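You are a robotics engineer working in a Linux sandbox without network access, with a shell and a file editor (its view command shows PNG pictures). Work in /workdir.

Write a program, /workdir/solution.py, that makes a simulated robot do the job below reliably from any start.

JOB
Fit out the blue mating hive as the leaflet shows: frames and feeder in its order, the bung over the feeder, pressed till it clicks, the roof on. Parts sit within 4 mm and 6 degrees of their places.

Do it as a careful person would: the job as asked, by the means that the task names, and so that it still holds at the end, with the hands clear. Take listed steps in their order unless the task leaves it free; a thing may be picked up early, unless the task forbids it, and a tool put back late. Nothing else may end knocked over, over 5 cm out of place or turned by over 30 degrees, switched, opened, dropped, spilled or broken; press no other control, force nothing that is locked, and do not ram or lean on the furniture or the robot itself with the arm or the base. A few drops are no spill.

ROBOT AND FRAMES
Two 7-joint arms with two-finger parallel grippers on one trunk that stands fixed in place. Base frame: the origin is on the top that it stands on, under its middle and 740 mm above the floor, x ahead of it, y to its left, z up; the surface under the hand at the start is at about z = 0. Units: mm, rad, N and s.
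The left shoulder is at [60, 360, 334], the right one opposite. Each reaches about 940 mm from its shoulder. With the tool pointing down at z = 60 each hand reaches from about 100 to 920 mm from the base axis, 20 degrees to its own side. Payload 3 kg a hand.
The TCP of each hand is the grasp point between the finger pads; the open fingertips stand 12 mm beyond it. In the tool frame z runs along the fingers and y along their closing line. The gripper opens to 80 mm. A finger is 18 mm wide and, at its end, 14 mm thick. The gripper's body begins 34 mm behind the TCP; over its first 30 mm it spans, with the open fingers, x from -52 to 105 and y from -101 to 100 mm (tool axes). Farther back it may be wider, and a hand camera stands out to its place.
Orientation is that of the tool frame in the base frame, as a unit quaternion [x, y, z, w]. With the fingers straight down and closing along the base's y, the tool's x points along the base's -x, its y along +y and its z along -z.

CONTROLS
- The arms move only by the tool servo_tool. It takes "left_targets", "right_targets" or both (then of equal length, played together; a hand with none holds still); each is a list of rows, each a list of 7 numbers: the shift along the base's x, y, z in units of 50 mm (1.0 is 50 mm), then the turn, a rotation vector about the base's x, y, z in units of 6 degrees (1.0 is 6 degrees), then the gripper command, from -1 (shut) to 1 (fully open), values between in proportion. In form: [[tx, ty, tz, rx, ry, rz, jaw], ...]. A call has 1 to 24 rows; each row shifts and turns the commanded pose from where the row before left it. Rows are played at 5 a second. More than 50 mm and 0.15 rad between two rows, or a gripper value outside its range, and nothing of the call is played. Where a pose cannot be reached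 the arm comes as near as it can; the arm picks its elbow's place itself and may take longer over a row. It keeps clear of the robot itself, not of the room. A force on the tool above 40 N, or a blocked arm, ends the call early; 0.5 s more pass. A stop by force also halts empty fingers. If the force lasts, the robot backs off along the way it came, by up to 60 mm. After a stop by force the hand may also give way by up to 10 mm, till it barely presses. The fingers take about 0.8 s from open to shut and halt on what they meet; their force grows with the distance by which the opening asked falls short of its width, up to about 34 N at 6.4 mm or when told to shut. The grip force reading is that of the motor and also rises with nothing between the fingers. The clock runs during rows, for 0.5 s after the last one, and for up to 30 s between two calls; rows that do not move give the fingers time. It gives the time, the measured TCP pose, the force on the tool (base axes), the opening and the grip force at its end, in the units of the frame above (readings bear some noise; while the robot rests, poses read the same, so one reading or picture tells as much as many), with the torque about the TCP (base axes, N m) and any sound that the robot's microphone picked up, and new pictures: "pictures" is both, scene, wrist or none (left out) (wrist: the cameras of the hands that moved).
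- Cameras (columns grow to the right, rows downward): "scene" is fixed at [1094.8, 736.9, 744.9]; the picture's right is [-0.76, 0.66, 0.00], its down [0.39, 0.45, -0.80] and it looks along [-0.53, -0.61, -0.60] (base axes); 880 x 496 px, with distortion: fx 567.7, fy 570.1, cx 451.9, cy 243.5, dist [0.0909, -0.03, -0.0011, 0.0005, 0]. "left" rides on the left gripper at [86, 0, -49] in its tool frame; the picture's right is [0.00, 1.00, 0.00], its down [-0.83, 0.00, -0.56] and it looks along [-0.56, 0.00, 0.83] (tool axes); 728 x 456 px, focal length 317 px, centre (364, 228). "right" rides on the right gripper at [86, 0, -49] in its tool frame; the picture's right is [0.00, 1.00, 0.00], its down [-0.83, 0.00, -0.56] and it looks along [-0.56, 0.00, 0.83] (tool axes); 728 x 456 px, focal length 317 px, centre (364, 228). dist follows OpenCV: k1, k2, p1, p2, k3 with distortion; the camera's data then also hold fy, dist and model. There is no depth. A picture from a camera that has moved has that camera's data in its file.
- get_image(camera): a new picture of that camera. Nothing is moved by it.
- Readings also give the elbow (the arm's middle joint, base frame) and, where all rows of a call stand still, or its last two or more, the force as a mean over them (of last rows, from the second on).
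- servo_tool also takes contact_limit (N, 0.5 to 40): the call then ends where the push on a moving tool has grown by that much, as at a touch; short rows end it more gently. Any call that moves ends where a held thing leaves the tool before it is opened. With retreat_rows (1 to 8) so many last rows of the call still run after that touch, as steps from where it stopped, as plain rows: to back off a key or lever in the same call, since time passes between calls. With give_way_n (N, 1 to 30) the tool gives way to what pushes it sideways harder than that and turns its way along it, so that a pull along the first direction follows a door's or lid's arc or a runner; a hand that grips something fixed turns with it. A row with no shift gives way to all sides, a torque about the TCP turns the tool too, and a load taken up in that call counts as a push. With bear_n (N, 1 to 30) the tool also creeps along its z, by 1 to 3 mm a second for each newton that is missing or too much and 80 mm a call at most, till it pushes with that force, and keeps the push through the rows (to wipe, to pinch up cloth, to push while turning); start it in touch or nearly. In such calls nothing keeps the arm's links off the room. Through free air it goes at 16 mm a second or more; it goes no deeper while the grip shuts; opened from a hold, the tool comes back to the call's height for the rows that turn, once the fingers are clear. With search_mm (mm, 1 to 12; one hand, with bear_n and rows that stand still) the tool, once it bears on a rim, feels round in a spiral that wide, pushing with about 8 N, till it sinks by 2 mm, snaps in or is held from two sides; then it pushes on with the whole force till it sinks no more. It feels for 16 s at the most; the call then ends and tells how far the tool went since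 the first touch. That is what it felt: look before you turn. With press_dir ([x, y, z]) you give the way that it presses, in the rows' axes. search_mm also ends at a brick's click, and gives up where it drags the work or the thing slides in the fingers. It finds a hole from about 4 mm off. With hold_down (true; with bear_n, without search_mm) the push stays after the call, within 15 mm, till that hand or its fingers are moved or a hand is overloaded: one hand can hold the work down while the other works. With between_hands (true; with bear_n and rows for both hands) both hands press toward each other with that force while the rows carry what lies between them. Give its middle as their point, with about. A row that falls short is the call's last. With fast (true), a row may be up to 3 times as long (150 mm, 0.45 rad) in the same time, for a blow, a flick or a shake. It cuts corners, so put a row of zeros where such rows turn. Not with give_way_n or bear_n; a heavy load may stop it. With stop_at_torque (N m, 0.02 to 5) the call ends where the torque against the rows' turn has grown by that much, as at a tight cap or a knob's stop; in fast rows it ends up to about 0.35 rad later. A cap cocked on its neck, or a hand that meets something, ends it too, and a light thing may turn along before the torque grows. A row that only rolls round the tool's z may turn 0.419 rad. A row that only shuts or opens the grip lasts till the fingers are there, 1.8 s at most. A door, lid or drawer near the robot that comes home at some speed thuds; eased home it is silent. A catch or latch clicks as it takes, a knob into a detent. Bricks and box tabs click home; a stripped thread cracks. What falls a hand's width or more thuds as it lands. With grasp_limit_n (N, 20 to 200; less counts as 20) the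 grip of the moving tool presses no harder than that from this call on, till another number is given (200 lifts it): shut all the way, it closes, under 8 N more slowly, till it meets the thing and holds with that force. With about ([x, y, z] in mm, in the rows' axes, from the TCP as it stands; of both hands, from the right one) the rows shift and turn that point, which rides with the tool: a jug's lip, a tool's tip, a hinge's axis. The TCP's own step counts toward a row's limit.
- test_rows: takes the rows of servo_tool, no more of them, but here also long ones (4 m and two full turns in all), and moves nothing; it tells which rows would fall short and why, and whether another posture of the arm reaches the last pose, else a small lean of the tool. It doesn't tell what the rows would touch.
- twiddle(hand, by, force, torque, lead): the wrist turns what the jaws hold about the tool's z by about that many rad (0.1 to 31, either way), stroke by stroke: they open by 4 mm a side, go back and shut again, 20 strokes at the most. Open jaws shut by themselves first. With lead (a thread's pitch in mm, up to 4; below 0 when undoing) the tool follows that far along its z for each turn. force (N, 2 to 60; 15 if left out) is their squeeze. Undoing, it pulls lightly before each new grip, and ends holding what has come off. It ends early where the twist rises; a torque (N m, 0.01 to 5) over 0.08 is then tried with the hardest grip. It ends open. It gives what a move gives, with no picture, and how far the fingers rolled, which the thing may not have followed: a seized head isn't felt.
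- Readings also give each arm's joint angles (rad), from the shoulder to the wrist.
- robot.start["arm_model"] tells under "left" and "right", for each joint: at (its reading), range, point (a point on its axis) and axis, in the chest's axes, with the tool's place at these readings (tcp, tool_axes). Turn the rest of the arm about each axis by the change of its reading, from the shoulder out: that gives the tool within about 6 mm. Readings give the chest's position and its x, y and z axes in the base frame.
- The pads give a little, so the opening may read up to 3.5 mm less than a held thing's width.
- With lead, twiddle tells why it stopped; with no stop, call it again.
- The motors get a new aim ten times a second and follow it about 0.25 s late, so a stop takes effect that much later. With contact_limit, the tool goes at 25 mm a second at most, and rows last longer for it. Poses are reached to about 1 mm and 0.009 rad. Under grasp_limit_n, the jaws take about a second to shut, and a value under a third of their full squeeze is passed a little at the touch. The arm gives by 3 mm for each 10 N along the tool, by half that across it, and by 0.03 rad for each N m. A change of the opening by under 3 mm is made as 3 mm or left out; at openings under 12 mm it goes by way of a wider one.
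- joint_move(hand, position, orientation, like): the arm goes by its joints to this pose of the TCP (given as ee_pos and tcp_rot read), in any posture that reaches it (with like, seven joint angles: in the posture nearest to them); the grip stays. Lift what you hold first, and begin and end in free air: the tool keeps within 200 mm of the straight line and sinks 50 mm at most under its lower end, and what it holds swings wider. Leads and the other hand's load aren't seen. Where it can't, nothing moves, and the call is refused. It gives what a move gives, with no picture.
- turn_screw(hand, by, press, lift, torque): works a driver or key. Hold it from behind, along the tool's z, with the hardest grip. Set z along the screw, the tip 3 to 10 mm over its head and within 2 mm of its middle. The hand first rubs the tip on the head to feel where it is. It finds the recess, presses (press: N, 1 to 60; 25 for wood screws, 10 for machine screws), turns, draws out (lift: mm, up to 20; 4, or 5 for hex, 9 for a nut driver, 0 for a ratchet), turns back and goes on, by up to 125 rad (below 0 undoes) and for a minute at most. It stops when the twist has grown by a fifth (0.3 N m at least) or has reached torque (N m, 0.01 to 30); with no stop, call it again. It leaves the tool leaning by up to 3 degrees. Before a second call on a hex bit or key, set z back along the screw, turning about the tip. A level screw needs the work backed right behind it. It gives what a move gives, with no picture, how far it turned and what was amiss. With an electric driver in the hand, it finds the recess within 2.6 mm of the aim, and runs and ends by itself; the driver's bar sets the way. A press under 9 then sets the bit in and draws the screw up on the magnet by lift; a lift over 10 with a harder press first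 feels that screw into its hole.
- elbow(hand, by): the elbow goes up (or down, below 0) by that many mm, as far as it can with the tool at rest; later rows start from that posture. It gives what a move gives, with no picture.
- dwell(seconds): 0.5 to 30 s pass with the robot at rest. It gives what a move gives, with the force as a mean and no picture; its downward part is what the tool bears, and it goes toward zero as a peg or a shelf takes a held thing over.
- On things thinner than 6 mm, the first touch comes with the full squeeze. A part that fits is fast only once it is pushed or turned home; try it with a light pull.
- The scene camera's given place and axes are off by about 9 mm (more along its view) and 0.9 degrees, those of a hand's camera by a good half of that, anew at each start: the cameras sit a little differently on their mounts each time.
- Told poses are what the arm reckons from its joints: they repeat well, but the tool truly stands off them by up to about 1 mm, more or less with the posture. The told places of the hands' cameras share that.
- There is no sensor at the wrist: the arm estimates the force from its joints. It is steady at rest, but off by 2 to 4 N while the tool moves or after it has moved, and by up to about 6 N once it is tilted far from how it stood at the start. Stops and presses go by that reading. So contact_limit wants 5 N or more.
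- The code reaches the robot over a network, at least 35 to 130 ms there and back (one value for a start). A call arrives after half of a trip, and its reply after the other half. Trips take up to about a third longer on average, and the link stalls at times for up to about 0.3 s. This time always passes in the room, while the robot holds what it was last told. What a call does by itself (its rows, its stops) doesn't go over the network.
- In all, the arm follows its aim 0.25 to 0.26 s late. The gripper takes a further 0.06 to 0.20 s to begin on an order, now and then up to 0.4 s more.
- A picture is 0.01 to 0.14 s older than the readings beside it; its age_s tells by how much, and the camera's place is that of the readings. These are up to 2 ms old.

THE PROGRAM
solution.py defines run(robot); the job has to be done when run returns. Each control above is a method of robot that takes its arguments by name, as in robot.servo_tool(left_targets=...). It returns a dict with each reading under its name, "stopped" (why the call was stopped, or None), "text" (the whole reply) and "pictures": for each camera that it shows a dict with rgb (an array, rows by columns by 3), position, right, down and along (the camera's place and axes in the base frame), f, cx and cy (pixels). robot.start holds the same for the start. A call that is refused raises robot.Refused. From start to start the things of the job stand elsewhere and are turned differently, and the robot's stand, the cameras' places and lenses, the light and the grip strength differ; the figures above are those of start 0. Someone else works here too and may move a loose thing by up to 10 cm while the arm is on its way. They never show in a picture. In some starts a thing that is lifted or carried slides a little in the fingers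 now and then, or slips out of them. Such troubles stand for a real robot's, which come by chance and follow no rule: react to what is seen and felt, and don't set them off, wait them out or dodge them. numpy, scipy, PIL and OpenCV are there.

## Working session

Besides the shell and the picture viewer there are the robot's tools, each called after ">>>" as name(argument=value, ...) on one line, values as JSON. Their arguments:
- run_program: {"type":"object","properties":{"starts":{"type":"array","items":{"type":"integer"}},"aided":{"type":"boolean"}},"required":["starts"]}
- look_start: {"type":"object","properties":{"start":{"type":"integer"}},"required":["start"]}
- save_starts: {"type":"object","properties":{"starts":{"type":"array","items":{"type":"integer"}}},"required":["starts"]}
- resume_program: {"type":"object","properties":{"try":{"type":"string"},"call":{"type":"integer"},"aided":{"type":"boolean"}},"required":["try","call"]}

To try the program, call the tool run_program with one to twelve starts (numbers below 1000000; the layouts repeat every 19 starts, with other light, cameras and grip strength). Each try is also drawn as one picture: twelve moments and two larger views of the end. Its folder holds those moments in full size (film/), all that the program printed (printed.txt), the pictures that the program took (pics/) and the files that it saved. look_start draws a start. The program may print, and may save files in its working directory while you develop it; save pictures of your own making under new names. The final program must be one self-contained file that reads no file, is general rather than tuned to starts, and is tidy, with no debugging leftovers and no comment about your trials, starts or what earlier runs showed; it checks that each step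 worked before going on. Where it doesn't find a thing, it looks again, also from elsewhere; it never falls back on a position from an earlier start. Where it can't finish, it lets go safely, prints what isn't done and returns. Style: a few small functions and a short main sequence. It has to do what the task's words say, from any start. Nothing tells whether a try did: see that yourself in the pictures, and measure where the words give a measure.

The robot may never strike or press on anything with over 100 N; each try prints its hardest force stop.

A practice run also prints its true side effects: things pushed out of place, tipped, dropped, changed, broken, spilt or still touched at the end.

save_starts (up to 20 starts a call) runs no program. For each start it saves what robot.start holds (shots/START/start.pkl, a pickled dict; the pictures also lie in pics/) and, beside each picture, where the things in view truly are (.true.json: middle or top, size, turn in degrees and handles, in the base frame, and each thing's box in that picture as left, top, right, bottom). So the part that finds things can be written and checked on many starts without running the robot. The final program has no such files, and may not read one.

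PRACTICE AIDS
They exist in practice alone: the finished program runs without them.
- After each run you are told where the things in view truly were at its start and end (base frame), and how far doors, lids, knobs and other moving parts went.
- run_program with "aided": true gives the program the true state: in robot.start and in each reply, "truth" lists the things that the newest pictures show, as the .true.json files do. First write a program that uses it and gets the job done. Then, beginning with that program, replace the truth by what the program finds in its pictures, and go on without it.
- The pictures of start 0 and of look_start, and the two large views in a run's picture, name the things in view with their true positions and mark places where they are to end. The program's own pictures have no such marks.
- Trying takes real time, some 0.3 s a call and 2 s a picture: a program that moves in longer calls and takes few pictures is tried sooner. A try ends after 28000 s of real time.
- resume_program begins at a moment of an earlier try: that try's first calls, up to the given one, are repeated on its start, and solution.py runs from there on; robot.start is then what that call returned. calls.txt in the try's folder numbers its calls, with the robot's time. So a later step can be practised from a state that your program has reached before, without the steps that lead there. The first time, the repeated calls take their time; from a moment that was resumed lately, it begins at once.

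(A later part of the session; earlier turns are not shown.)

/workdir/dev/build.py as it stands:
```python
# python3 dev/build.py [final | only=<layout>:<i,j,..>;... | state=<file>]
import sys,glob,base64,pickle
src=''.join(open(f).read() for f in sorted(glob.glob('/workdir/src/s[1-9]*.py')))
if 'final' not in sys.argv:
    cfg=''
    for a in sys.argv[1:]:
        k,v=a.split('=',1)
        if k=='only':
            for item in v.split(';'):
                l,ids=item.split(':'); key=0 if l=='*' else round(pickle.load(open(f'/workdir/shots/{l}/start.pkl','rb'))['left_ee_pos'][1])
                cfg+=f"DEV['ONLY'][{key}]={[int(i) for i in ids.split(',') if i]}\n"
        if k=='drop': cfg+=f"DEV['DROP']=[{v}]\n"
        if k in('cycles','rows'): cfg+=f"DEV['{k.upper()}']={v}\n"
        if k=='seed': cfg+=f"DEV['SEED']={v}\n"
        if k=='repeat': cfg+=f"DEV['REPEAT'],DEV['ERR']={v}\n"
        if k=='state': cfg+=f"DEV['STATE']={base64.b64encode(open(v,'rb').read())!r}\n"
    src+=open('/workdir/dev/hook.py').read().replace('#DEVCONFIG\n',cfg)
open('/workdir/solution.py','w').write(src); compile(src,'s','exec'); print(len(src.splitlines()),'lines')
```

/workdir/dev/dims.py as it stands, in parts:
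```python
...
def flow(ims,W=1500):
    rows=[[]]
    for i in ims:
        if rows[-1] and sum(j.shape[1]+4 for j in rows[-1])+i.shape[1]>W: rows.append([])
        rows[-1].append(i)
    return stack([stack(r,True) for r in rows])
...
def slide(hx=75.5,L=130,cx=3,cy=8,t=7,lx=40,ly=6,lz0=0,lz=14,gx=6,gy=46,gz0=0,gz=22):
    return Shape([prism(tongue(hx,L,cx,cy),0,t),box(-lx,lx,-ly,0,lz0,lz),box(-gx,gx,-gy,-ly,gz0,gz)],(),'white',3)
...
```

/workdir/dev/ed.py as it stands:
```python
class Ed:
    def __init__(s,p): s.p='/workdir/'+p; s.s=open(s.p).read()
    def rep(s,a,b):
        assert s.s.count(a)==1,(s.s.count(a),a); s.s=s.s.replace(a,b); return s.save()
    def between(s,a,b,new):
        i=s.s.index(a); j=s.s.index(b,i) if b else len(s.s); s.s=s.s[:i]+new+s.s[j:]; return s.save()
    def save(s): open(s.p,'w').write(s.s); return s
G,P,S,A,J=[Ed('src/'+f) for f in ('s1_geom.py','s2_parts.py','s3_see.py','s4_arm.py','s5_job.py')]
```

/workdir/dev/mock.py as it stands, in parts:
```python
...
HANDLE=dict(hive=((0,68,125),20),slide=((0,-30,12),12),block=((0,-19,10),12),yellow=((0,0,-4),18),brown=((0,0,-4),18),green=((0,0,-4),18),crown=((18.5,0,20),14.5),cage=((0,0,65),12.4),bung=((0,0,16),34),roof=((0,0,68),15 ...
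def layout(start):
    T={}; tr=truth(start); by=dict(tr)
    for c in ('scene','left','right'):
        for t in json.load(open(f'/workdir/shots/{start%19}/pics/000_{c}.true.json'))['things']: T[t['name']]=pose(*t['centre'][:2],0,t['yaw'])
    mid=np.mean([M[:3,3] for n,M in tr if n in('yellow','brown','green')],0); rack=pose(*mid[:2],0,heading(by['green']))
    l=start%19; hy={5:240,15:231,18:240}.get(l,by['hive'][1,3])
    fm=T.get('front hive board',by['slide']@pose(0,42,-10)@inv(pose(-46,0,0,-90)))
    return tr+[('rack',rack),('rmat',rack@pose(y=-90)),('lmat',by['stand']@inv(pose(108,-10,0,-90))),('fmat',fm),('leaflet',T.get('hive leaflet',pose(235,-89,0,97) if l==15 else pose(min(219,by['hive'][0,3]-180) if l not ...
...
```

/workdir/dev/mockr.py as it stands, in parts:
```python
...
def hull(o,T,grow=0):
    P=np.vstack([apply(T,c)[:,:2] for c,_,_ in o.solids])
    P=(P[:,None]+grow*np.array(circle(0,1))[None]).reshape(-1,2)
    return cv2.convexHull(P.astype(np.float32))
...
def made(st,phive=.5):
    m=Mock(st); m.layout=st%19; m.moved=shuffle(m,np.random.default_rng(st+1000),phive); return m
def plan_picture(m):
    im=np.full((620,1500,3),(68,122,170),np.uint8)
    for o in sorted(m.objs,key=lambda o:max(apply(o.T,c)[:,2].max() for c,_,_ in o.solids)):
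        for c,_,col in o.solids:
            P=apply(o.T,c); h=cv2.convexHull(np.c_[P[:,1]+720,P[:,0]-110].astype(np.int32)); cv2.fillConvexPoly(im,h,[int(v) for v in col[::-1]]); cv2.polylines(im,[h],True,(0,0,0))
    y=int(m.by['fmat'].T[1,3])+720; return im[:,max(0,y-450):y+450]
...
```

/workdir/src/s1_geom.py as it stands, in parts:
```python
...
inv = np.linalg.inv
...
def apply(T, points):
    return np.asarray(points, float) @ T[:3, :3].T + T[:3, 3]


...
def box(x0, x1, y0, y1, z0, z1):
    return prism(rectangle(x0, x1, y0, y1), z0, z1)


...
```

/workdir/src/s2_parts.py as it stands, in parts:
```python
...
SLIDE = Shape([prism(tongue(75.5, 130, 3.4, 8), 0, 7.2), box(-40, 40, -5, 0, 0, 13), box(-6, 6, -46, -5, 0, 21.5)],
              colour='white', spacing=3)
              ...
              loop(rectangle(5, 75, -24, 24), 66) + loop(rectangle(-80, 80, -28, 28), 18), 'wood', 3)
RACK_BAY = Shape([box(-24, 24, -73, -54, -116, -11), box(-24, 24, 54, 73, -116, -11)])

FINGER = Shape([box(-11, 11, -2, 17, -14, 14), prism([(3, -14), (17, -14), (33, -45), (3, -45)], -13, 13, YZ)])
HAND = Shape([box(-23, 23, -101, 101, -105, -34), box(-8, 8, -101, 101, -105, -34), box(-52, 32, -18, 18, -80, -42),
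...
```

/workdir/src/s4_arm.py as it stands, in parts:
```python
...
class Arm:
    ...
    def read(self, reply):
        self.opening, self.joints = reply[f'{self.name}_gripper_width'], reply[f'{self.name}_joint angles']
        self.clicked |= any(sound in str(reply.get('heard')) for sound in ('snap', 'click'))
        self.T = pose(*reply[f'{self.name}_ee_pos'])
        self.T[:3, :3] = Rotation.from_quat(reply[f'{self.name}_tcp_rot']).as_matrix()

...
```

```bash
cd /workdir && cat dev/mock.py; echo -------; cat dev/mockr.py; echo ------; cat dev/mr.sh; cat v/t84.py
```

```text
# kinematic mock of the robot, for logic checks only
exec(open('/workdir/dev/dv.py').read())
cv2.setNumThreads(1)
BLUE,WOOD,DARK,WHITE=(110,145,165),(195,135,70),(25,22,20),(235,222,195)
def model(n):
    if n=='hive':
        S=[(b,BLUE) for b in [box(-134,134,-78,-69.3,12,157),box(-134,134,69.3,78,12,157),box(-134,-124.8,-78,78,12,157),box(124.8,134,-78,78,12,157)]]
        S+=[(b,(85,115,130)) for b in [box(-133,133,-77.9,-58,12,138),box(-133,133,58,77.9,12,138),box(-133,-118,-77,77,12,149),box(118,133,-77,77,12,149)]]
        S+=[(box(x+9.5,x+26.5 if x<90 else 120,*sorted((58.1*e,69*e)),130,149),(100,130,150)) for x in range(-126,91,36) for e in (-1,1)]
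        return S+[(box(-130,130,-70,70,12.5,20),(90,80,70)),(box(-76.2,76.2,-78.05,-77,20.2,29.5),DARK),(box(34.6,105.8,-78.05,-77,44,61.6),DARK),(box(28.4,112,-95.5,-78,38,44),WOOD)]
    if n=='slide': return [(b,WHITE) for b in [prism(tongue(75.5,130,3.4,8),0,7.2),box(-40,40,-5,0,0,13),box(-6,6,-46,-5,0,21.5)]]
    if n=='block': return [(b,(180,62,44)) for b in [prism(tongue(35,19,2.6,3),9.5,13),prism(tongue(35,16.6,2.6,1),9.5,16),box(-35,10,0,18.5,0,9.5),box(26,35,0,18.5,0,9.5),box(-38.8,38.8,-4,0,9.5,20),box(-6,6,-28.8,-4,0,17.8)]]
    if n in('yellow','brown','green'):
        c=dict(yellow=(235,195,80),brown=(90,56,38),green=(75,130,60))[n]; t=11.8 if n=='green' else 8
        return [(box(-9,9,-67,67,-10,0),c),(box(-t,t,-53,53,-94,-11.5 if t>8 else -10),tuple(.6*np.array(c)))]+[(box(-5.35,5.35,-19.8,19.8,-5,.05),(5,15,5))]*(t>8)
    if n=='crown':
        ring=[prism([a[:2],b[:2],d[:2],c[:2]],0,8) for (a,b),(c,d) in zip(loop(circle(90,13),0),loop(circle(90,25),0))]
        return [(b,WOOD) for b in ring+[box(*xs,-68.5,68.5,0,8) for xs in ((-124,-43),(-29,76),(104,124))]+[box(-124,124,*ys,0,8) for ys in ((-68.5,-17.5),(17.5,68.5))]]+[(box(11.3,25.8,-34,34,8,28),(170,112,58))]
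    if n=='cage': return [(b,(225,105,35)) for b in [box(-6.5,6.5,-17,17,0,52.5),box(-11,11,-22,22,52.5,55.4),box(-6.2,6.2,-16,16,55.4,72)]]
    if n=='bung': return [(cone(8,20,17,17),(85,52,33)),(cone(20,22,17,15.7),(85,52,33)),(cone(0,8,11,12.5),(150,95,50))]
    if n=='stand': return [(b+[40,0,0],c) for b,c in [(box(-35,35,-24,24,0,66),(180,112,55)),(box(-120,40,-28,28,10,18),(150,95,48)),(box(-17.5,17.5,-7,7,65,66.05),DARK)]]
    if n=='roof': return [(prism([(-92,22),(92,22),(92,24),(0,57),(-92,24)],-146,146,YZ),(135,118,92)),(box(-60,60,-7.7,7.7,54,78),WOOD),(box(-140,140,-86,86,0,22),BLUE)]
    if n=='rack': return [(box(-127,127,55,73,10,106),(160,100,50)),(box(-127,127,-73,-55,10,106),(160,100,50))]
    if n=='leaflet': return [(prism([(-96,0),(96,0),(70,265)],-210,210,YZ),WHITE)]
    if n=='fmat': return [(box(-140,140,-80,80,0,10),(85,82,62))]
    if n=='lmat': return [(box(-140,140,-152,152,0,10),(85,82,62))]
    if n=='rmat': return [(box(-130,130,-168,168,0,10),(85,82,62))]
    if n=='finger': return [(box(-9,9,0,14,-3,12),(30,28,26)),(prism([(0,-3),(14,-3),(29,-30),(4,-30)],-11,11,YZ),(170,160,150))]
class Obj:
    def __init__(s,n,T):
        s.n,s.T,s.host=n,T,None; s.solids=[(b.reshape(-1,3),np.unique(ConvexHull(b.reshape(-1,3)).equations.round(6),axis=0),np.array(c,np.float32)) for b,c in model(n)]
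    def depth(s,P):
        if not hasattr(s,'lo'): c=np.vstack([q[0] for q in s.solids]); s.lo,s.hi=c.min(0)-3,c.max(0)+3
        L=(P-s.T[:3,3])@s.T[:3,:3]; L=L[((L>s.lo)&(L<s.hi)).all(1)].T
        if not L.size: return -3
        return max(-(p[:,:3]@L+p[:,3:]).max(0).min() for _,p,_ in s.solids)
U,Vv=np.meshgrid((np.arange(728)-363.5)/317,(np.arange(456)-227.5)/317); RAY=np.dstack([U,Vv,np.ones_like(U)]).astype(np.float32)
def render(objs,eye,rng):
    d=RAY@eye[2,:3].astype(np.float32); Z=np.where(d<-1e-3,-eye[2,3]/np.minimum(d,-1e-3),1e5).astype(np.float32); im=np.empty((456,728,3),np.float32); im[:]=(170,122,68)
    for o in objs:
        E=inv(o.T)@eye
        for c,p,col in o.solids:
            q=apply(inv(E),c)
            if (q[:,2]<5).all(): continue
            if (q[:,2]<5).any(): a,b=np.array([0,0]),np.array([728,456])
            else:
                px=q[:,:2]/q[:,2:]*317+(363.5,227.5); a=np.maximum(px.min(0)-1,0).astype(int); b=np.minimum(px.max(0)+2,(728,456)).astype(int)
            if (b<=a).any(): continue
            sl=np.s_[a[1]:b[1],a[0]:b[0]]; R=RAY[sl]; n=(p[:,:3]@E[:3,:3]).astype(np.float32); off=(p[:,:3]@E[:3,3]+p[:,3]).astype(np.float32)
            ent=np.zeros(R.shape[:2],np.float32); lv=np.full(R.shape[:2],1e9,np.float32); face=np.zeros(R.shape[:2],np.int8)
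            for k in range(len(p)):
                s=R[0,:,0]*n[k,0]+(R[:,0,1]*n[k,1]+n[k,2]+1e-9)[:,None]; s[s==0]=1e-9; t=-off[k]/s
                m=(s<0)&(t>ent); ent[m]=t[m]; face[m]=k; lv=np.where(s>0,np.minimum(lv,t),lv)
            m=(ent<lv)&(ent<Z[sl])&(ent>1); N=p[:,:3]@o.T[:3,:3].T; sh=(.68+.32*N@[.25,.35,.9]).astype(np.float32)
            Z[sl][m]=ent[m]; im[sl][m]=col*sh[face[m]][:,None]
    return (cv2.GaussianBlur(im,(0,0),.8)+rng.normal(0,1.5,im.shape).astype(np.float32)).clip(0,255).astype(np.uint8)
HANDLE=dict(hive=((0,68,125),20),slide=((0,-30,12),12),block=((0,-19,10),12),yellow=((0,0,-4),18),brown=((0,0,-4),18),green=((0,0,-4),18),crown=((18.5,0,20),14.5),cage=((0,0,65),12.4),bung=((0,0,16),34),roof=((0,0,68),15.5))
def layout(start):
    T={}; tr=truth(start); by=dict(tr)
    for c in ('scene','left','right'):
        for t in json.load(open(f'/workdir/shots/{start%19}/pics/000_{c}.true.json'))['things']: T[t['name']]=pose(*t['centre'][:2],0,t['yaw'])
    mid=np.mean([M[:3,3] for n,M in tr if n in('yellow','brown','green')],0); rack=pose(*mid[:2],0,heading(by['green']))
    l=start%19; hy={5:240,15:231,18:240}.get(l,by['hive'][1,3])
    fm=T.get('front hive board',by['slide']@pose(0,42,-10)@inv(pose(-46,0,0,-90)))
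    return tr+[('rack',rack),('rmat',rack@pose(y=-90)),('lmat',by['stand']@inv(pose(108,-10,0,-90))),('fmat',fm),('leaflet',T.get('hive leaflet',pose(235,-89,0,97) if l==15 else pose(min(219,by['hive'][0,3]-180) if l not in(5,18) else 219,hy-320,0,90)))]
class Mock:
    class Refused(Exception): pass
    def __init__(s,start,hook=None):
        s.rng=np.random.default_rng(start); d=pickle.load(open(f'/workdir/shots/{start%19}/start.pkl','rb')); s.t=0; s.calls=0; s.pics=0; s.hook=hook; s.notes=[]
        s.objs=[Obj(n,T) for n,T in layout(start)]; s.by={o.n:o for o in s.objs}; s.fing=[Obj('finger',np.eye(4)) for _ in range(2)]
        s.A={}
        for h,side in (('left',1),('right',-1)):
            s.A[h]=dict(side=side,cmd=tool(*d[h+'_ee_pos']),T=tool(*d[h+'_ee_pos']),w=80.,load=None,yaw=0.,mount=CAMERA@twist(s.rng.normal(0,1,6)*[3,3,8,.35,.35,.35]))
        s.start=s.reply(None); s.start['pictures']={h:s.picture(h,False) for h in s.A}
    def note(s,*a):
        t=' '.join(map(str,a))
        if not s.notes or s.notes[-1]!=t: s.notes.append(t); print('   MOCK t=%.0f'%s.t,t)
    def picture(s,h,draw=True):
        a=s.A[h]; E=a['T']@CAMERA
        for f,turn in zip(s.fing,(0,180)): f.T=a['T']@pose(yaw=turn)@pose(y=a['w']/2)
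        s.last=render(s.objs+s.fing,a['T']@a['mount'],s.rng) if draw else None
        return dict(rgb=s.last,position=E[:3,3],right=E[:3,0],down=E[:3,1],along=E[:3,2],f=317.,cx=364.,cy=228.)
    def get_image(s,camera): s.t+=.1; s.pics+=1; return dict(pictures={camera:s.picture(camera)})
    def reply(s,stopped,text=''):
        r=dict(stopped=stopped,text=text,time_s=s.t,heard=text or None)
        for h,a in s.A.items():
            b=np.degrees(np.arctan2(a['T'][1,3]-360*a['side'],a['T'][0,3]-60))
            r.update({h+'_ee_pos':a['T'][:3,3].round(1),h+'_tcp_rot':Rotation.from_matrix(a['T'][:3,:3]).as_quat().round(3),h+'_gripper_width':a['w']-(.5 if a['load'] else 0),h+'_force':[0,0,0],h+'_ft_torque':[0,0,0],h+'_grip_force':0,h+'_joint angles':[0]*6+[a['side']*np.radians(a['yaw']-b)]})
        return r
    def moveobj(s,o,T):
        D=T@inv(o.T); o.T=T
        for q in s.objs:
            if q.host is o: s.moveobj(q,D@q.T)
    def seats(s,o):
        H,C=s.by['hive'],s.by['crown']
        if o.n in('yellow','brown','green'): return H,[pose(x,0,150,y) for x in range(-90,91,36) for y in (0,180)]
        return dict(slide=(H,[pose(0,-78,21.3)]),block=(H,[pose(70.2,-78,44.8)]),crown=(H,[pose(z=150)]),cage=(C,[pose(-36,0,-44.5,y) for y in (0,180)]),bung=(C,[pose(90)]),roof=(H,[pose(z=146,yaw=y) for y in (0,180)]),hive=(H,[]))[o.n]
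    def release(s,o):
        H,S=s.seats(o)
        for seat in S:
            e=untwist(inv(H.T@seat)@o.T)
            if norm(e[:3])<17 and (norm(e[3:])<6 or o.n=='bung'):
                s.note('seat',o.n,seat[0,3],e.round(1)); o.host=H; o.T=H.T@seat@pose(y=min(0,e[1]) if o.n in('slide','block') else 0); return
        z=FLOOR[o.n] if o.n not in('yellow','brown','green','bung','cage') else o.T[2,3]
        if o.n=='block' and s.by['crown'].depth(apply(o.T,[[0,0,0]])*[1,1,0]+[0,0,14])>0: z=18
        s.note('down',o.n,o.T[:3,3].round(0),round(heading(o.T)),'drop %.1f'%(o.T[2,3]-z)); s.moveobj(o,pose(*o.T[:2,3],z,heading(o.T)))
    def servo_tool(s,left_targets=None,right_targets=None,fast=False,contact_limit=None,bear_n=None,search_mm=None,**kw):
        h='left' if left_targets else 'right'; a=s.A[h]; rows=left_targets or right_targets; s.calls+=1; s.t+=.6; assert len(rows)<=24; json.dumps(rows); stopped=None
        for r in rows:
            r=np.array(r); k=3 if fast else 1; assert norm(r[:3])<=k and norm(r[3:6])*6<=8.59*k and abs(r[6])<=1,r
            T=a['cmd'].copy(); T[:3,3]+=r[:3]*50; T[:3,:3]=twist(np.r_[0,0,0,r[3:6]*6])[:3,:3]@T[:3,:3]; a['cmd']=T
            s.t+=max(.2,norm(r[:3])*2 if contact_limit else 0); old=a['T']
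            if norm(r[:6])>1e-6: a['T']=T@twist(s.rng.normal(0,1,6)*[.15,.15,.15,.05,.05,.05])
            a['yaw']+=wrap(tool_angles(T)[0]-a['yaw']); sh=np.array([60,360*a['side'],334]); rel=a['side']*(a['yaw']-np.degrees(np.arctan2(T[1,3]-sh[1],T[0,3]-60)))
            x,y,z=apply(inv(T),sh); span=np.hypot(np.hypot(x,y)-88,z+207)
            if not -209<rel<119: s.note('!!wrist',h,round(rel,-1))
            if not 180<span<715: s.note('!!reach',h,round(span,-1))
            if norm(T[:3,3]-s.A['left' if h=='right' else 'right']['T'][:3,3])<330: s.note('!!arms near')
            if a['load']:
                o=a['load']; s.moveobj(o,a['T']@a['grip']); P=apply(o.T,SH[o.n].points); H,S=s.seats(o)
                for q in s.objs:
                    if q is not o and q.host is not o and q.depth(P)>2.5 and not any(norm(apply(inv(H.T@seat),o.T[:3,3])[[0,2] if o.n in('slide','block') else [0,1]])<3 for seat in S) and not(q.n=='stand' and o.n=='cage'): s.note('!!load hits',o.n,q.n)
            w=(r[6]+1)*40
            if abs(w-a['w'])>.5 and (w>a['w'] or not a['load']):
                if norm(r[:6])<1e-6: s.t+=.5
                if a['load']: o=a['load']; a['load']=None; s.release(o)
                elif w<a['w']:
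                    for o in s.objs:
                        if o.n in HANDLE:
                            c,wd=HANDLE[o.n]; p=apply(inv(a['T'])@o.T,c)
                            if abs(p[0])<15 and abs(p[1])<(a['w']-wd)/2+.1 and -6<p[2]<14 and w<wd:
                                G=inv(a['T'])@o.T; ax=G[:3,1 if o.n in('hive','roof') else 0]; ax=ax*np.sign(ax[1])
                                F=pose(*p)@(twist(np.r_[0,0,0,np.degrees(np.cross(ax,[0,1,0]))]) if o.n!='bung' else np.eye(4))@pose(*-p)
                                a['grip']=pose(y=-p[1])@F@G; a['load']=o; o.host=None; w=wd; s.note('grip',h,o.n,p.round(1),tool_angles(T).round(0)); break
                a['w']=w
            P=np.vstack([apply(a['T'],np.vstack([HAND.points,finger_points(a['w'])])),Arm.wrist(type('A',(),dict(shoulder=sh)),a['T'])])
            if P[:,2].min()<3: s.note('!!table')
            for q in s.objs:
                if q is not a['load'] and (dq:=q.depth(P))>0:
                    if q.n in('slide','block') and q.host and a['w']<1:
                        while q.depth(P)>0 and apply(inv(q.host.T),q.T[:3,3])[1]<-78: q.T=q.T@pose(y=.2)
                    elif dq>.7: s.note('!!hand hits',q.n)
            if s.hook and (stopped:=s.hook(s,a)): break
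        return s.reply(stopped,'a click' if bear_n and bear_n>20 else '')
    def joint_move(s,**k): s.t+=1.5; return s.reply(None)
    def dwell(s,seconds): s.t+=seconds; return s.reply(None)
if __name__=='__main__':
    for st in map(int,sys.argv[1:]):
        print('== start',st); m=Mock(st); t=time.time(); run(m)
        print('END',st,'sim %.0f calls %d pics %d real %.0f'%(m.t,m.calls,m.pics,time.time()-t),'seated',sum(o.host is not None for o in m.objs),'warn',sum('!!' in n for n in m.notes)); cv2.imwrite('/workdir/v/mock.png',m.last[...,::-1])
-------
# the mock on made-up layouts; 'fast' = planning only, with true poses for the pictures
import sys; args=sys.argv[1:]; sys.argv=sys.argv[:1]
exec(open('/workdir/dev/mock.py').read().split("if __name__")[0])
def hull(o,T,grow=0):
    P=np.vstack([apply(T,c)[:,:2] for c,_,_ in o.solids])
    P=(P[:,None]+grow*np.array(circle(0,1))[None]).reshape(-1,2)
    return cv2.convexHull(P.astype(np.float32))
def apart(m,o,T,grow,skip): return all(cv2.intersectConvexConvex(hull(o,T,grow),hull(q,q.T))[0]<1 for q in m.objs if q is not o and q.n not in skip)
MATS=('fmat','lmat','rmat')
def shuffle(m,rng,phive=.5):
    B=m.by; l=m.layout; moved=[]
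    if l in(5,15,18): B['hive'].T=pose(400,235,0,90)
    B['slide'].T=B['fmat'].T@pose(-46,0,10,-90)@pose(y=-42); B['block'].T=B['fmat'].T@pose(98,0,10); B['crown'].T=B['rmat'].T@pose(0,-90,10)
    B['roof'].T=B['lmat'].T@pose(-44,0,10,90); B['cage'].T=B['lmat'].T@pose(108,-51,14)
    for mat,names in (('fmat',('slide','block')),('lmat',('stand','bung','cage','roof')),('rmat',('rack','crown','yellow','brown','green'))):
        for _ in range(20):
            D=B[mat].T@pose(*rng.uniform(-20,20,2),0,rng.uniform(-5,5))@inv(B[mat].T)
            if apart(m,B[mat],D@B[mat].T,8,names) and (mat!='fmat' or 572<(D@B[mat].T)[0,3]<618):
                for o in m.objs:
                    if o.n in (mat,*names): o.T=D@o.T
                break
    for n,prob,mat in (('hive',phive,None),('slide',.7,'fmat'),('block',.7,'fmat'),('crown',.5,'rmat'),('roof',.8,'lmat'),('cage',.8,'lmat')):
        o=B[n]; mid=SH[n].middle*[1,1,0]; c=apply(o.T,mid)
        for _ in range(400 if rng.random()<prob else 0):
            d=rng.uniform(-100,100,2); T=pose(*c[:2]+d,0 if n=='hive' else 10,rng.uniform(-180,180))@pose(*-mid); p=apply(T,mid)
            if norm(d)>100 or p[0]>680: continue
            if mat and B[mat].depth(np.array([[*p[:2],5]]))<4.9: continue
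            if mat and n in('slide','crown') and min(B[mat].depth(np.array([[*p[:2]+e,5]])) for e in ((35,0),(-35,0),(0,35),(0,-35)))<4.9: continue
            if apart(m,o,T,rng.uniform(12,30) if n=='hive' else 12,('bung',mat)): o.T=T; moved.append(f'{n} {p[:2].round().astype(int)} {heading(T):.0f}'); break
    return moved
def blind(m):
    """replaces all seeing by the true poses"""
    global survey,confirm,refresh,line_up,seated,track_down,covered_table
    pair={}
    def true(t): return pair[t].T
    def survey(bench):
        k=bench.kit; left=[o for o in m.objs]
        for t in k.things:
            n=t.shape.colour if t in k.frames else dict(zip((k.hive,k.slide,k.block,k.crown,k.cage,k.bung,k.roof,k.stand),'hive slide block crown cage bung roof stand'.split())).get(t,t.name)
            if t is k.frames[0] or t in k.frames[1:]:
                o=min((o for o in left if o.n==n),key=lambda o:o.T[1,3])
            else: o=next(o for o in left if o.n==n)
            left.remove(o); pair[t]=o; t.put(o.T)
        k.mat=apply(k.slide.T,SLIDE.middle)[:2]
        for f in k.frames: k.things.append(Thing('rack',RACK_BAY,0,180)); k.things[-1].put(f.T)
        for a in bench.arms[::-1]: a.travel(a.aimed((510,340 if a.side>0 else -230,0),540,0,30),k)
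    def confirm(bench,arm,part): part.put(true(part)); return True
    def refresh(bench,thing,arm=None): thing.put(true(thing),thing.parent)
    def track_down(bench,part): part.astray=False; part.put(true(part))
    def line_up(kit,arm,part): part.put(true(part),arm); return True
    def seated(kit,arm,part,seat): part.put(true(part)); return part.settle()
    def covered_table(views,blockers,area):
        c=np.mgrid[slice(*area[0],3),slice(*area[1],3),5:6].reshape(3,-1).T.astype(float); keep=np.zeros(len(c),bool)
        for n in (*MATS,'leaflet'):
            o=m.by[n]; L=apply(inv(o.T),c).T
            for _,p,_ in o.solids: keep|=(p[:,:3]@L+p[:,3:]).max(0)<0
        for v in views: pass
        seen=np.any([v.shows(c*[1,1,0],v.eye,blockers) for v in views],0)
        return (c*[1,1,0])[keep&seen]
    m.picture=lambda h,draw=True,old=m.picture: {**old(h,False),'rgb':np.zeros((456,728,3),np.uint8)}
def made(st,phive=.5):
    m=Mock(st); m.layout=st%19; m.moved=shuffle(m,np.random.default_rng(st+1000),phive); return m
def plan_picture(m):
    im=np.full((620,1500,3),(68,122,170),np.uint8)
    for o in sorted(m.objs,key=lambda o:max(apply(o.T,c)[:,2].max() for c,_,_ in o.solids)):
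        for c,_,col in o.solids:
            P=apply(o.T,c); h=cv2.convexHull(np.c_[P[:,1]+720,P[:,0]-110].astype(np.int32)); cv2.fillConvexPoly(im,h,[int(v) for v in col[::-1]]); cv2.polylines(im,[h],True,(0,0,0))
    y=int(m.by['fmat'].T[1,3])+720; return im[:,max(0,y-450):y+450]
if __name__=='__main__':
  fast='fast' in args; upto=next((int(a[5:]) for a in args if a.startswith('upto=')),12); ph=next((float(a[5:]) for a in args if a.startswith('hive=')),.5)
  _attempt=attempt
  def attempt(bench,part):
      if bench.kit.parts.index(part)<upto: _attempt(bench,part)
  for st in [n for a in args if a[0].isdigit() for n in range(int(a.split('-')[0]),int(a.split('-')[-1])+1)]:
    m=made(st,ph); print('== layout',st,st%19,m.moved,flush=True); t=time.time()
    if fast: blind(m)
    run(m)
    print('END',st,'sim %.0f calls %d pics %d real %.0f'%(m.t,m.calls,m.pics,time.time()-t),'seated',sum(o.host is not None for o in m.objs),'warn',sorted({n for n in m.notes if '!!' in n}),flush=True)
------
#!/bin/bash
# summary of mock runs
grep -h -e '== layout' -e END -e Stopped -e Traceback -e Error "$@" | sed "s/'!!load hits crown hive',\? \?//" | awk '/== layout/{l=$0; s=""} /Stopped/{s=substr($0,1,60)} /Traceback|Error/{print} /END/{n++; if (s || $0 !~ /warn \[\]/) {print l; print "      " s " " substr($0,index($0,"seated"))}} END{print n " layouts"}' | cut -c1-200
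import sys; ids=sys.argv[1:]; sys.argv=sys.argv[:1]
exec(open('/workdir/dev/mockr.py').read().split("\nif __name__")[0])
ims=[]
for s in ids:
    im=cv2.resize(plan_picture(made(int(s))),None,fx=.55,fy=.55,interpolation=cv2.INTER_AREA); cv2.putText(im,s,(5,20),0,.7,(255,255,255),2); ims.append(im)
cv2.imwrite('/workdir/v/a.png',flow(ims,1510))
```

```bash
cd /workdir && cat > /tmp/e.py <<'EOF'
exec(open('/workdir/dev/ed.py').read())
P.rep("""box(-24, 24, 54, 73, -116, -11)])
""","""box(-24, 24, 54, 73, -116, -11)])
LANE = np.mgrid[-85:86:10, -290:-100:10, 15:16].reshape(3, -1).T    # the slide's way to the hive
""")
M=Ed('dev/mock.py')
M.rep("box(-127,127,55,73,10,106),(160,100,50)),(box(-127,127,-73,-55,10,106)","box(-123,123,55,73,10,106),(160,100,50)),(box(-123,123,-73,-55,10,106)")
M.rep("""                    for o in s.objs:
                        if o.n in HANDLE:
                            c,wd=HANDLE[o.n]; p=apply(inv(a['T'])@o.T,c)
                            if abs(p[0])<15 and abs(p[1])<(a['w']-wd)/2+.1 and -6<p[2]<14 and w<wd:
                                G=inv(a['T'])@o.T; ax=G[:3,1 if o.n in('hive','roof') else 0]; ax=ax*np.sign(ax[1])
""","""                    for o,(c,wd,k) in [(o,g) for o in s.objs if o.n in HANDLE for g in [(*HANDLE[o.n],int(o.n in('hive','roof')))]+EXTRA.get(o.n,[])]:
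                        if 1:
                            p=apply(inv(a['T'])@o.T,c); G=inv(a['T'])@o.T; ax=G[:3,k]; ax=ax*np.sign(ax[1])
                            if abs(p[0])<15 and abs(p[1])<(a['w']-wd)/2+.1 and -6<p[2]<14 and w<wd and (ax[1]>.9 or o.n=='bung'):
""")
M.rep("def layout(start):","EXTRA=dict(block=[((0,-5,10),47.5,1),((-22,7.3,10),22.8,1)],slide=[((0,-16,12),12,0)])\ndef layout(start):")
R=Ed('dev/mockr.py')
R.rep("""    P=(P[:,None]+grow""","""    if not WILD and grow: c=np.vstack([c for c,_,_ in o.solids]); P=apply(T,box(*np.c_[c.min(0),c.max(0)].ravel()).reshape(-1,3))[:,:2]
    P=(P[:,None]+grow""")
R.rep("def hull(o,T,grow=0):","WILD='wild' in args\ndef hull(o,T,grow=0):")
R.rep("if n=='hive' else 12,","if n=='hive' else 20 if n in('slide','block') and not WILD else 12,")
R.rep("k.mat=apply(k.slide.T,SLIDE.middle)[:2]","k.mat=apply(k.slide.T,SLIDE.middle)[:2]; k.mat[0]=np.clip(k.mat[0],595,615)")
EOF
python3 /tmp/e.py && python3 dev/build.py && head -c 1500 dev/dv.py
export OMP_NUM_THREADS=1
(timeout 560 python3 dev/mockr.py fast wild upto=2 208 220 225 226 227 235 245 252 > v/m1.txt 2>&1 &
timeout 560 python3 dev/mockr.py fast wild upto=2 259 264 269 271 272 279 203 212 > v/m2.txt 2>&1; wait); dev/mr.sh v/m1.txt v/m2.txt
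```

```text
1522 lines
# dev helpers on top of the solution's source parts
import sys,json,glob,pickle,time,os
for _f in sorted(glob.glob('/workdir/src/s[1-9]*.py')): exec(compile(open(_f).read(),_f,'exec'))
np.set_printoptions(suppress=True,linewidth=200,precision=2)
def loadpic(f):
    j=json.load(open(f[:-4]+'.json')); j['rgb']=cv2.imread(f)[...,::-1]; return j
CAMERA=pose(86,0,-49,90,0,-34.3)
def mkview(j,mount=np.eye(4),opening=80):
    told=pose(*j['position']); told[:3,:3]=Rotation.from_matrix(np.array([j['right'],j['down'],j['along']]).T).as_matrix()
    return View(j,told@inv(CAMERA),CAMERA@mount,opening)
def loadviews(run,mounts=None,opening=80,first=False):
    V={}
    for f in sorted(glob.glob(f'{run}/pics/*.png')):
        n,h=f.split('/')[-1][:-4].split('_')
        if h=='scene' or (n=='000' and not first): continue
        v=mkview(loadpic(f),mounts[h] if mounts else np.eye(4),opening); v.hand=h; V[int(n),h[0]]=v
    return V
def mounts0():
    cal=pickle.load(open('/workdir/runs/003_start0/cal.pkl','rb'))
    return {h:twist(np.r_[x[:3],np.degrees(x[3:6])]) for h,x in cal.items()}
def untwist(T): return step_between(np.eye(4),T)
def draw(v,items,crop=True,sc=2,eye=None,blockers=(),r=1):
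    eye=v.eye if eye is None else eye
    im=cv2.resize((255*(v.rgb[...,::-1]/255)**.7).astype(np.uint8),None,fx=sc,fy=sc,interpolation=cv2.INTER_CUBIC); A=[np.zeros((0,2))]
    for k,(sh,T) in enumerate(items):
        i,px,n,o=visible_edges(v,eye,sh,T,[*items[:k],*items[k+1:],*blockers]); A.appen== layout 220 11 ['slide [596 -96] -22', 'block [673  72] 138', 'roof [ 477 -498] 1', 'cage [ 642 -247] -115']
      Stopped, as the floor slide cannot be taken. Not fitted: flo seated 0 warn []
== layout 225 16 ['slide [591 -90] -61', 'block [673 113] 39', 'crown [543 409] 101', 'roof [ 518 -452] -103']
      Stopped, as the floor slide cannot be taken. Not fitted: flo seated 0 warn []
== layout 226 17 ['hive [321  39] -78', 'block [658  98] -135', 'roof [ 552 -521] 163', 'cage [ 581 -363] -95']
      Stopped, as the hive body cannot be taken. Not fitted: floor seated 0 warn []
== layout 245 17 ['hive [321  49] -127', 'block [512 108] -139', 'crown [556 377] 85', 'roof [ 593 -421] 179', 'cage [ 665 -228] 130']
      Stopped, as the entrance block cannot be taken. Not fitted:  seated 0 warn []
== layout 252 5 ['hive [346 249] 166', 'slide [566 113] -172', 'block [630 279] -101', 'roof [ 581 -273] -123', 'cage [ 647 -101] -117']
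      Stopped, as the floor slide cannot be taken. Not fitted: flo seated 0 warn []
== layout 259 12 ['block [546 272] 1', 'roof [ 611 -210] 23', 'cage [613 -78] 99']
       seated 2 warn ['!!hand hits slide']
== layout 264 17 ['slide [612 -84] -120', 'block [557  33] -0', 'crown [555 403] 85', 'roof [ 504 -482] 16', 'cage [ 519 -328] 0']
      Stopped, as the entrance block cannot be taken. Not fitted:  seated 0 warn []
== layout 203 13 ['hive [337 247] -28', 'block [560 258] -170', 'cage [619 -45] 167']
       seated 2 warn ['!!reach right 720.0']
16 layouts
```

```bash
cd /workdir && export OMP_NUM_THREADS=1; python3 v/t84.py wild 2>/dev/null; cat > v/t84.py <<'EOF'
import sys; ids=[a for a in sys.argv[1:] if a[0].isdigit()]
exec(open('/workdir/dev/mockr.py').read().split("\nif __name__")[0])
ims=[]
for s in ids:
    im=cv2.resize(plan_picture(made(int(s))),None,fx=.55,fy=.55,interpolation=cv2.INTER_AREA); cv2.putText(im,s,(5,20),0,.7,(255,255,255),2); ims.append(im)
cv2.imwrite('/workdir/v/a.png',flow(ims,1510))
EOF
python3 v/t84.py wild 220 225 226 245 252 264; cat v/m1.txt v/m2.txt | cut -c1-150 | awk '/== layout (220|225|226|245|252|264)/{p=1} /END/{p=0} p'
```

```text
== layout 220 11 ['slide [596 -96] -22', 'block [673  72] 138', 'roof [ 477 -498] 1', 'cage [ 642 -247] -115']
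   MOCK t=19 grip left block [-2.1 -0.2  4.6] [-132.   -0.    0.]
   MOCK t=29 down block [533. 239.  17.] 90 drop -1.3
Trying again, as the floor slide cannot be taken.
Trying again, as the floor slide cannot be taken.
Trying again, as the floor slide cannot be taken.
Stopped, as the floor slide cannot be taken. Not fitted: floor slide, entrance block, yellow frame, brown frame, brown frame, yellow frame, yellow fra
== layout 225 16 ['slide [591 -90] -61', 'block [673 113] 39', 'crown [543 409] 101', 'roof [ 518 -452] -103']
   MOCK t=18 grip left block [2.3 0.1 4.5] [-51.  -0.   0.]
   MOCK t=28 down block [555. 326.  17.] 90 drop -1.3
Trying again, as the floor slide cannot be taken.
Trying again, as the floor slide cannot be taken.
Trying again, as the floor slide cannot be taken.
Stopped, as the floor slide cannot be taken. Not fitted: floor slide, entrance block, yellow frame, brown frame, brown frame, yellow frame, yellow fra
== layout 226 17 ['hive [321  39] -78', 'block [658  98] -135', 'roof [ 552 -521] 163', 'cage [ 581 -363] -95']
   MOCK t=18 grip left block [-2.  -0.1  4.3] [-45.  -0.   0.]
   MOCK t=31 down block [564. 263.  17.] 90 drop -1.3
Trying again, as the hive body cannot be taken.
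Trying again, as the hive body cannot be taken.
Trying again, as the hive body cannot be taken.
Stopped, as the hive body cannot be taken. Not fitted: floor slide, entrance block, yellow frame, brown frame, brown frame, yellow frame, yellow frame
== layout 245 17 ['hive [321  49] -127', 'block [512 108] -139', 'crown [556 377] 85', 'roof [ 593 -421] 179', 'cage [ 665 -228] 130']
   MOCK t=43 grip right hive [-0.1  0.2  3.1] [-128.    0.   -0.]
   MOCK t=56 down hive [370.  27.  -1.] 90 drop -1.2
Trying again, as the entrance block cannot be taken.
Trying again, as the entrance block cannot be taken.
Trying again, as the entrance block cannot be taken.
Stopped, as the entrance block cannot be taken. Not fitted: floor slide, entrance block, yellow frame, brown frame, brown frame, yellow frame, yellow 
== layout 252 5 ['hive [346 249] 166', 'slide [566 113] -172', 'block [630 279] -101', 'roof [ 581 -273] -123', 'cage [ 647 -101] -117']
   MOCK t=20 grip left block [ 2.1 -0.   4.5] [169.  -0.   0.]
   MOCK t=35 down block [576. 417.  17.] 90 drop -1.0
   MOCK t=50 grip left hive [ 0.2 -0.4  3.2] [-14.   0.   0.]
   MOCK t=61 down hive [404. 241.  -1.] 90 drop -1.5
Trying again, as the floor slide cannot be taken.
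Trying again, as the floor slide cannot be taken.
Trying again, as the floor slide cannot be taken.
Stopped, as the floor slide cannot be taken. Not fitted: floor slide, entrance block, yellow frame, brown frame, brown frame, yellow frame, yellow fra
== layout 264 17 ['slide [612 -84] -120', 'block [557  33] -0', 'crown [555 403] 85', 'roof [ 504 -482] 16', 'cage [ 519 -328] 0']
Trying again, as the entrance block cannot be taken.
Trying again, as the entrance block cannot be taken.
Trying again, as the entrance block cannot be taken.
Stopped, as the entrance block cannot be taken. Not fitted: floor slide, entrance block, yellow frame, brown frame, brown frame, yellow frame, yellow 
```

View /workdir/v/a.png

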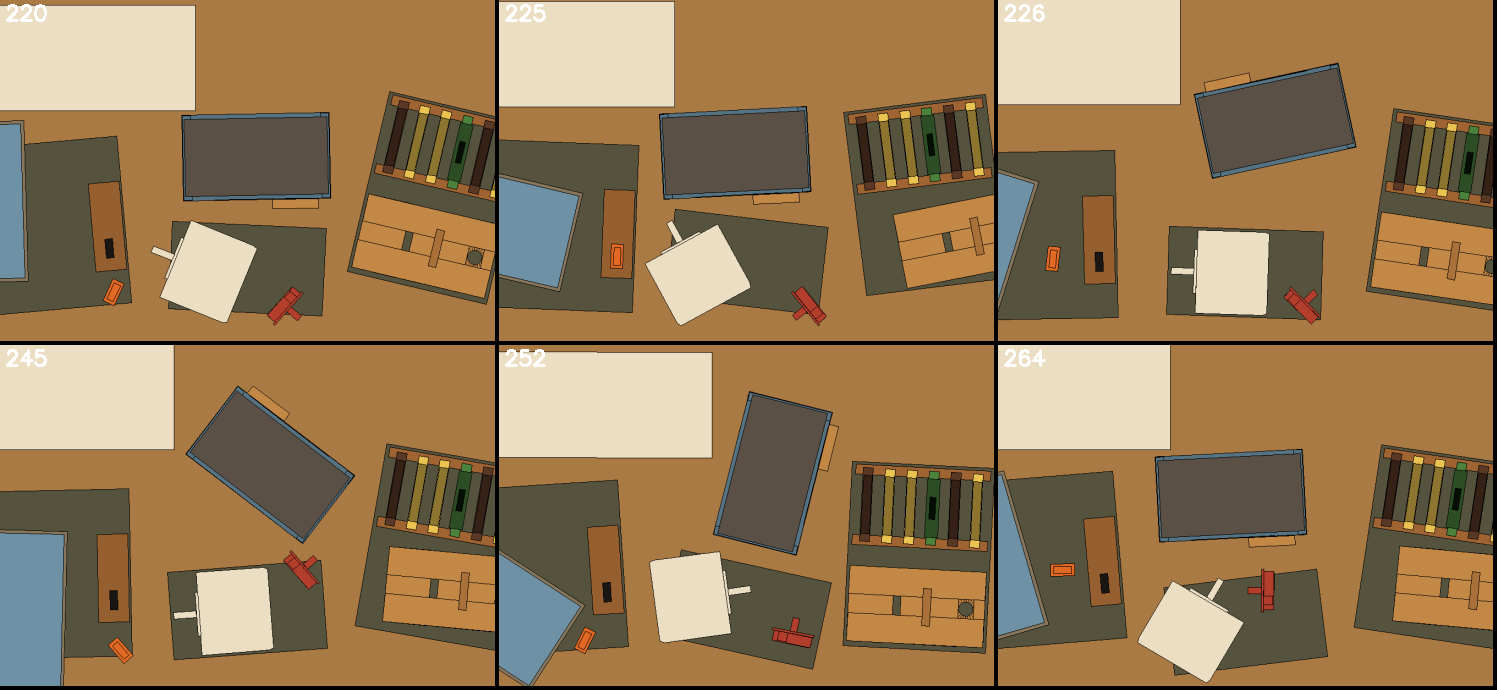

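```bash
cd /workdir && export OMP_NUM_THREADS=1
(timeout 570 python3 dev/mockr.py fast upto=2 hive=.25 300-339 > v/m1.txt 2>&1 &
timeout 570 python3 dev/mockr.py fast upto=2 hive=.25 340-379 > v/m2.txt 2>&1; wait); dev/mr.sh v/m1.txt v/m2.txt; grep -c leant runs/024*/trace.txt
```

```text
== layout 303 18 ['hive [341 275] -36', 'slide [598 108] 105', 'block [604 319] -130', 'crown [600 621] -101', 'roof [ 571 -231] 17', 'cage [638 -38] 5']
       seated 2 warn ['!!reach right 720.0', '!!reach right 730.0', '!!reach right 740.0', '!!reach right 750.0']
== layout 316 12 ['hive [361 302] 2', 'slide [608 142] 173', 'block [584 279] 36', 'crown [670 539] -124', 'roof [ 613 -189] -154', 'cage [673   1] -54']
       seated 2 warn ['!!hand hits crown', '!!load hits block crown']
== layout 318 14 ['hive [334 283] -10', 'slide [587 196] -95', 'roof [ 532 -213] -42', 'cage [668 -18] -12']
       seated 2 warn ['!!reach right 720.0', '!!reach right 740.0', '!!reach right 750.0']
== layout 348 6 ['hive [335 268] -35', 'slide [581 133] -67', 'roof [ 616 -249] 47', 'cage [ 580 -100] 91']
       seated 2 warn ['!!reach right 720.0', '!!reach right 730.0', '!!reach right 740.0']
== layout 349 7 ['hive [304 256] -5', 'slide [610  95] 171', 'block [535 301] 106', 'roof [ 421 -275] 72', 'cage [ 632 -135] -46']
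       seated 2 warn ['!!reach right 720.0']
== layout 367 6 ['hive [341 276] 4', 'crown [596 537] 107', 'roof [ 528 -178] -175', 'cage [680   9] -176']
       seated 2 warn ['!!reach right 720.0', '!!reach right 730.0']
== layout 370 9 ['hive [313 259] -5', 'slide [594  90] -169', 'block [634 233] 94', 'crown [608 548] 98', 'roof [ 553 -297] 87', 'cage [608 -61] -4']
       seated 2 warn ['!!reach right 720.0']
80 layouts
runs/024_start116/trace.txt:0
runs/024_start125/trace.txt:0
runs/024_start130/trace.txt:0
runs/024_start131/trace.txt:0
```

```bash
cd /workdir && cat dev/hook.py; awk '/== layout 316/{p=1} /END/{p=0} p' v/m1.txt | cut -c1-150
```

```text
# ================================================================ DEV ONLY
import pickle, sys, time, zlib, traceback, base64
np.set_printoptions(suppress=True, linewidth=200, precision=1, floatmode='fixed')
DEV = dict(ONLY={}, STATE=None, TRIES=2)
#DEVCONFIG
TR = open('trace.txt', 'w', buffering=1)
def tr(*a): print(*a, file=TR)
def P6(T): return np.r_[T[:3, 3], Rotation.from_matrix(T[:3, :3]).as_euler('ZYX', degrees=True)]
class Recorder:
    def __init__(s, robot):
        s.robot, s.start, s.Refused, s.n, s.t, s.truth = robot, robot.start, robot.Refused, 0, 0, None
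        s.f = open('log.pkl', 'wb'); s.dump('start', {}, robot.start)
    def dump(s, name, args, r):
        q = dict(r); q['pictures'] = {c: {**p, 'rgb': zlib.crc32(np.ascontiguousarray(p['rgb']).tobytes())} for c, p in (r.get('pictures') or {}).items()}
        pickle.dump((name, args, q), s.f); s.f.flush()
    def __getattr__(s, name):
        def call(**args):
            names = [f.name for f in traceback.extract_stack()]
            if name == 'servo_tool' and DEV.get('NOW') and 'insert' in names and 'travel' in names:
                key = [k for k in args if k.endswith('_targets')][0]; rows = [list(r) for r in args[key]]; w = DEV.pop('NOW')
                k = int(RNG.integers(0, min(DEV.get('ROWS', 4), max(1, len(rows) - 2)))); tr(f'    DROP at row {k} of {len(rows)}')
                rows = rows[:k + 3]
                for r in rows[k:]: r[6] = min(1., (w + 14) / 40 - 1)
                r = s.robot.servo_tool(**{key: rows}); s.n += 1; s.dump(name, {key: rows}, r)
                args = {key: [[0, 0, 0, 0, 0, 0, -1.]]}
            r = getattr(s.robot, name)(**args); s.n += 1; s.dump(name, args, r)
            st = '>'.join(f.name for f in traceback.extract_stack()[:-1] if f.name not in ('run', 'attempt', 'install', 'play', 'follow', '<module>', 'look', 'main', 'dev_run') and f.filename == run.__code__.co_filename)
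            if name == 'get_image':
                tr(f'#{s.n} {st} PIC {args["camera"]}'); s.truth = r.get('truth')
            else:
                s.t = r['time_s']; hs = [h for h in ('left', 'right') if args.get(h + '_targets') or args.get('hand') == h] or ['left']
                for h in hs:
                    T = pose(*r[h + '_ee_pos']); T[:3, :3] = Rotation.from_quat(r[h + '_tcp_rot']).as_matrix()
                    o = {k: v for k, v in args.items() if not k.endswith('_targets') and v}
                    extra = {k: v for k, v in r.items() if not k.startswith(('stops so', 'stopped in', 'left', 'right', 'chest', 'pictures', 'text', 'time_s', 'truth', 'taken')) and v is not None}
                    tr(f'#{s.n} t{s.t:.0f} {st} {h[0]}{len(args.get(h + "_targets", []))}', o or '', np.r_[T[:3, 3], tool_angles(T)], 'F', np.array(r[h + '_force']), 'w', r[h + '_gripper_width'], extra or '')
            return r
        return call
_fit = fit
def fit(views, guesses, *a, **k):
    before = [g.T for g in guesses]; out = _fit(views, guesses, *a, **k); who = sys._getframe(1).f_code.co_name
    if who not in ('rate', 'trial', 'measure'):
        for g, B in zip(guesses, before): tr(f'    {who} {g.shape.colour} {g.found}/{g.sought}', P6(g.T), 'moved', step_between(np.eye(4), inv(B) @ g.T))
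        if len(guesses) == 2: tr('    rel', P6(inv(guesses[1].T) @ guesses[0].T))
    return out
_put = Thing.put
def put(s, T, parent=None):
    who = sys._getframe(1).f_code.co_name; _put(s, T, parent)
    L = sys._getframe(1).f_locals
    if who in ('find', 'track_down', 'confirm', 'refresh', 'calibrate') and parent is None: tr(f'    put {who} {s.name}', P6(T), 'mark %.2f' % L.get('mark', L.get('support', 0)))
Thing.put = put
_attempt = attempt
def state(bench):
    k = bench.kit; idx = lambda p: None if p is None else p.name if isinstance(p, Arm) else k.things.index(p)
    return dict(arms=[(a.mount, a.jaw) for a in bench.arms], things=[(t.local, idx(t.parent)) for t in k.things], homes=[getattr(t, 'home', None) for t in k.things], mat=k.mat)
def restore(bench, S):
    k = bench.kit
    for a, (m, j) in zip(bench.arms, S['arms']): a.mount, a.jaw, a.slack = m, j, (.5, .15)
    while len(k.things) < len(S['things']): k.things.append(Thing('rack', RACK_BAY, 0, 180))
    for t, (l, p) in zip(k.things, S['things']): t.local, t.parent = l, None if p is None else k.things[p]
    for t, h in zip(k.things, S['homes']): t.home = h
    k.mat = S['mat'] if 'mat' in S else apply(k.slide.home, SLIDE.middle)[:2]
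    for t in k.things:
        if t.parent is not None: t.floor = t.host.floor + t.seat[2, 3]; t.shape = t.fitted or t.shape
def attempt(bench, part):
    R = bench.arms[0].robot; i = bench.kit.parts.index(part)
    only = DEV['ONLY'].get(round(R.start['left_ee_pos'][1]), DEV['ONLY'].get(0))
    if only is not None and i not in only: return
    pickle.dump(state(bench), open(f'state_{i}_{R.n}.pkl', 'wb')); tr(f'=== {i} {part.name} from call {R.n}')
    cycles = DEV.get('CYCLES', 1) if i in DEV.get('DROP', ()) else 0; orig = part.T
    try:
        for c in range(cycles):
            DEV['NOW'] = part.handles[0].width; DEV['BACK'] = (bench, orig) if c < cycles - 1 else None; tr(f'--- cycle {c}')
            try: _attempt(bench, part); print('OK')
            except Cycle: print('ok')
        if not cycles: _attempt(bench, part)
    except Setback as e:
        if 'DROP' not in DEV: raise
        print('FAILED', e); put_back(bench); part.astray = False
    finally: DEV['BACK'] = None; DEV.pop('NOW', 0); print(f'{i}@{R.t:.0f}', end=' ')
class Cycle(Exception): pass
_print = print
def print(*a, **k):
    if 'DROP' in DEV and a and 'file' not in k and str(a[0]).startswith('Trying again'): tr('    !! ' + a[0]); return _print(a[0].split(', as ')[1].replace('the ', '').replace('entrance ', '').replace('queen ', '')[:-1] + ';', end=' ')
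    _print(*a, **k)
_insert, _line_up = insert, line_up
def insert(kit, arm, part, seat):
    global line_up
    rng = np.random.default_rng(1); R = arm.robot
    if DEV.get('BACK') and not DEV.get('NOW'):
        arm.travel(part.outside(seat, part.stops[0]) @ inv(part.local), kit); _line_up(kit, arm, part); bench, orig = DEV['BACK']
        set_down(bench, arm, part, min((orig @ pose(yaw=y) for y in range(0, 360, max(part.turn, 30))), key=lambda T: -arm.ease(T @ inv(part.local)))); raise Cycle
    def line_up(kit, arm, part):
        ok = _line_up(kit, arm, part); e = rng.normal(0, 1, 3) * DEV['ERR']; count[0] += 1
        if ok: part.host.put(part.host.T @ pose(e[0], e[1], 0, .4 * e[2]), part.host.parent); tr('    ERR', e)
        return ok
    for k in range(DEV.get('REPEAT', 0)):
        count = [0]
        try: _insert(kit, arm, part, seat); print(f'{count[0] - 1}({part.distance(seat):.1f})', end=' ')
        except Setback: print('X', end=' '); continue
        arm.move(raised(arm.T, part.stops[0] - part.distance(seat)), 15)
    line_up = _line_up; _insert(kit, arm, part, seat)
_run = run
def run(robot):
    global survey
    if DEV['STATE']:
        S = pickle.loads(base64.b64decode(DEV['STATE'])); survey = lambda bench: restore(bench, S)
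        robot.start['pictures'] = {h: dict(position=[0, 0, 0], right=[1, 0, 0], down=[0, 1, 0], along=[0, 0, 1], rgb=np.zeros(1)) for h in ('left', 'right')}
    global RNG; RNG = np.random.default_rng(int(robot.start['pictures']['left']['rgb'].sum()) + DEV.get('SEED', 0))
    _run(Recorder(robot))
== layout 316 12 ['hive [361 302] 2', 'slide [608 142] 173', 'block [584 279] 36', 'crown [670 539] -124', 'roof [ 613 -189] -154', 'cage [673   1] -5
   MOCK t=19 grip left block [ 2.  -0.3  4.9] [-54.   0.  -0.]
   MOCK t=30 down block [624. 477.  17.] 90 drop 7.2
   MOCK t=48 grip left hive [-0.3  0.   3.2] [-178.   -0.    0.]
   MOCK t=58 down hive [395. 219.  -1.] 90 drop -0.7
   MOCK t=67 grip left slide [-3.  -0.3  5.9] [-97. -20.   0.]
   MOCK t=86 seat slide 0.0 [ -0.1 -12.2  -0.1  -0.1  -0.1   0. ]
   MOCK t=100 !!hand hits crown
   MOCK t=101 grip left block [ 1.5 -0.1  7.7] [180. -28.   0.]
   MOCK t=101 !!hand hits crown
   MOCK t=102 !!load hits block crown
   MOCK t=111 seat block 70.2 [  0.1 -13.1  -0.1   0.1   0.1  -0.1]
```

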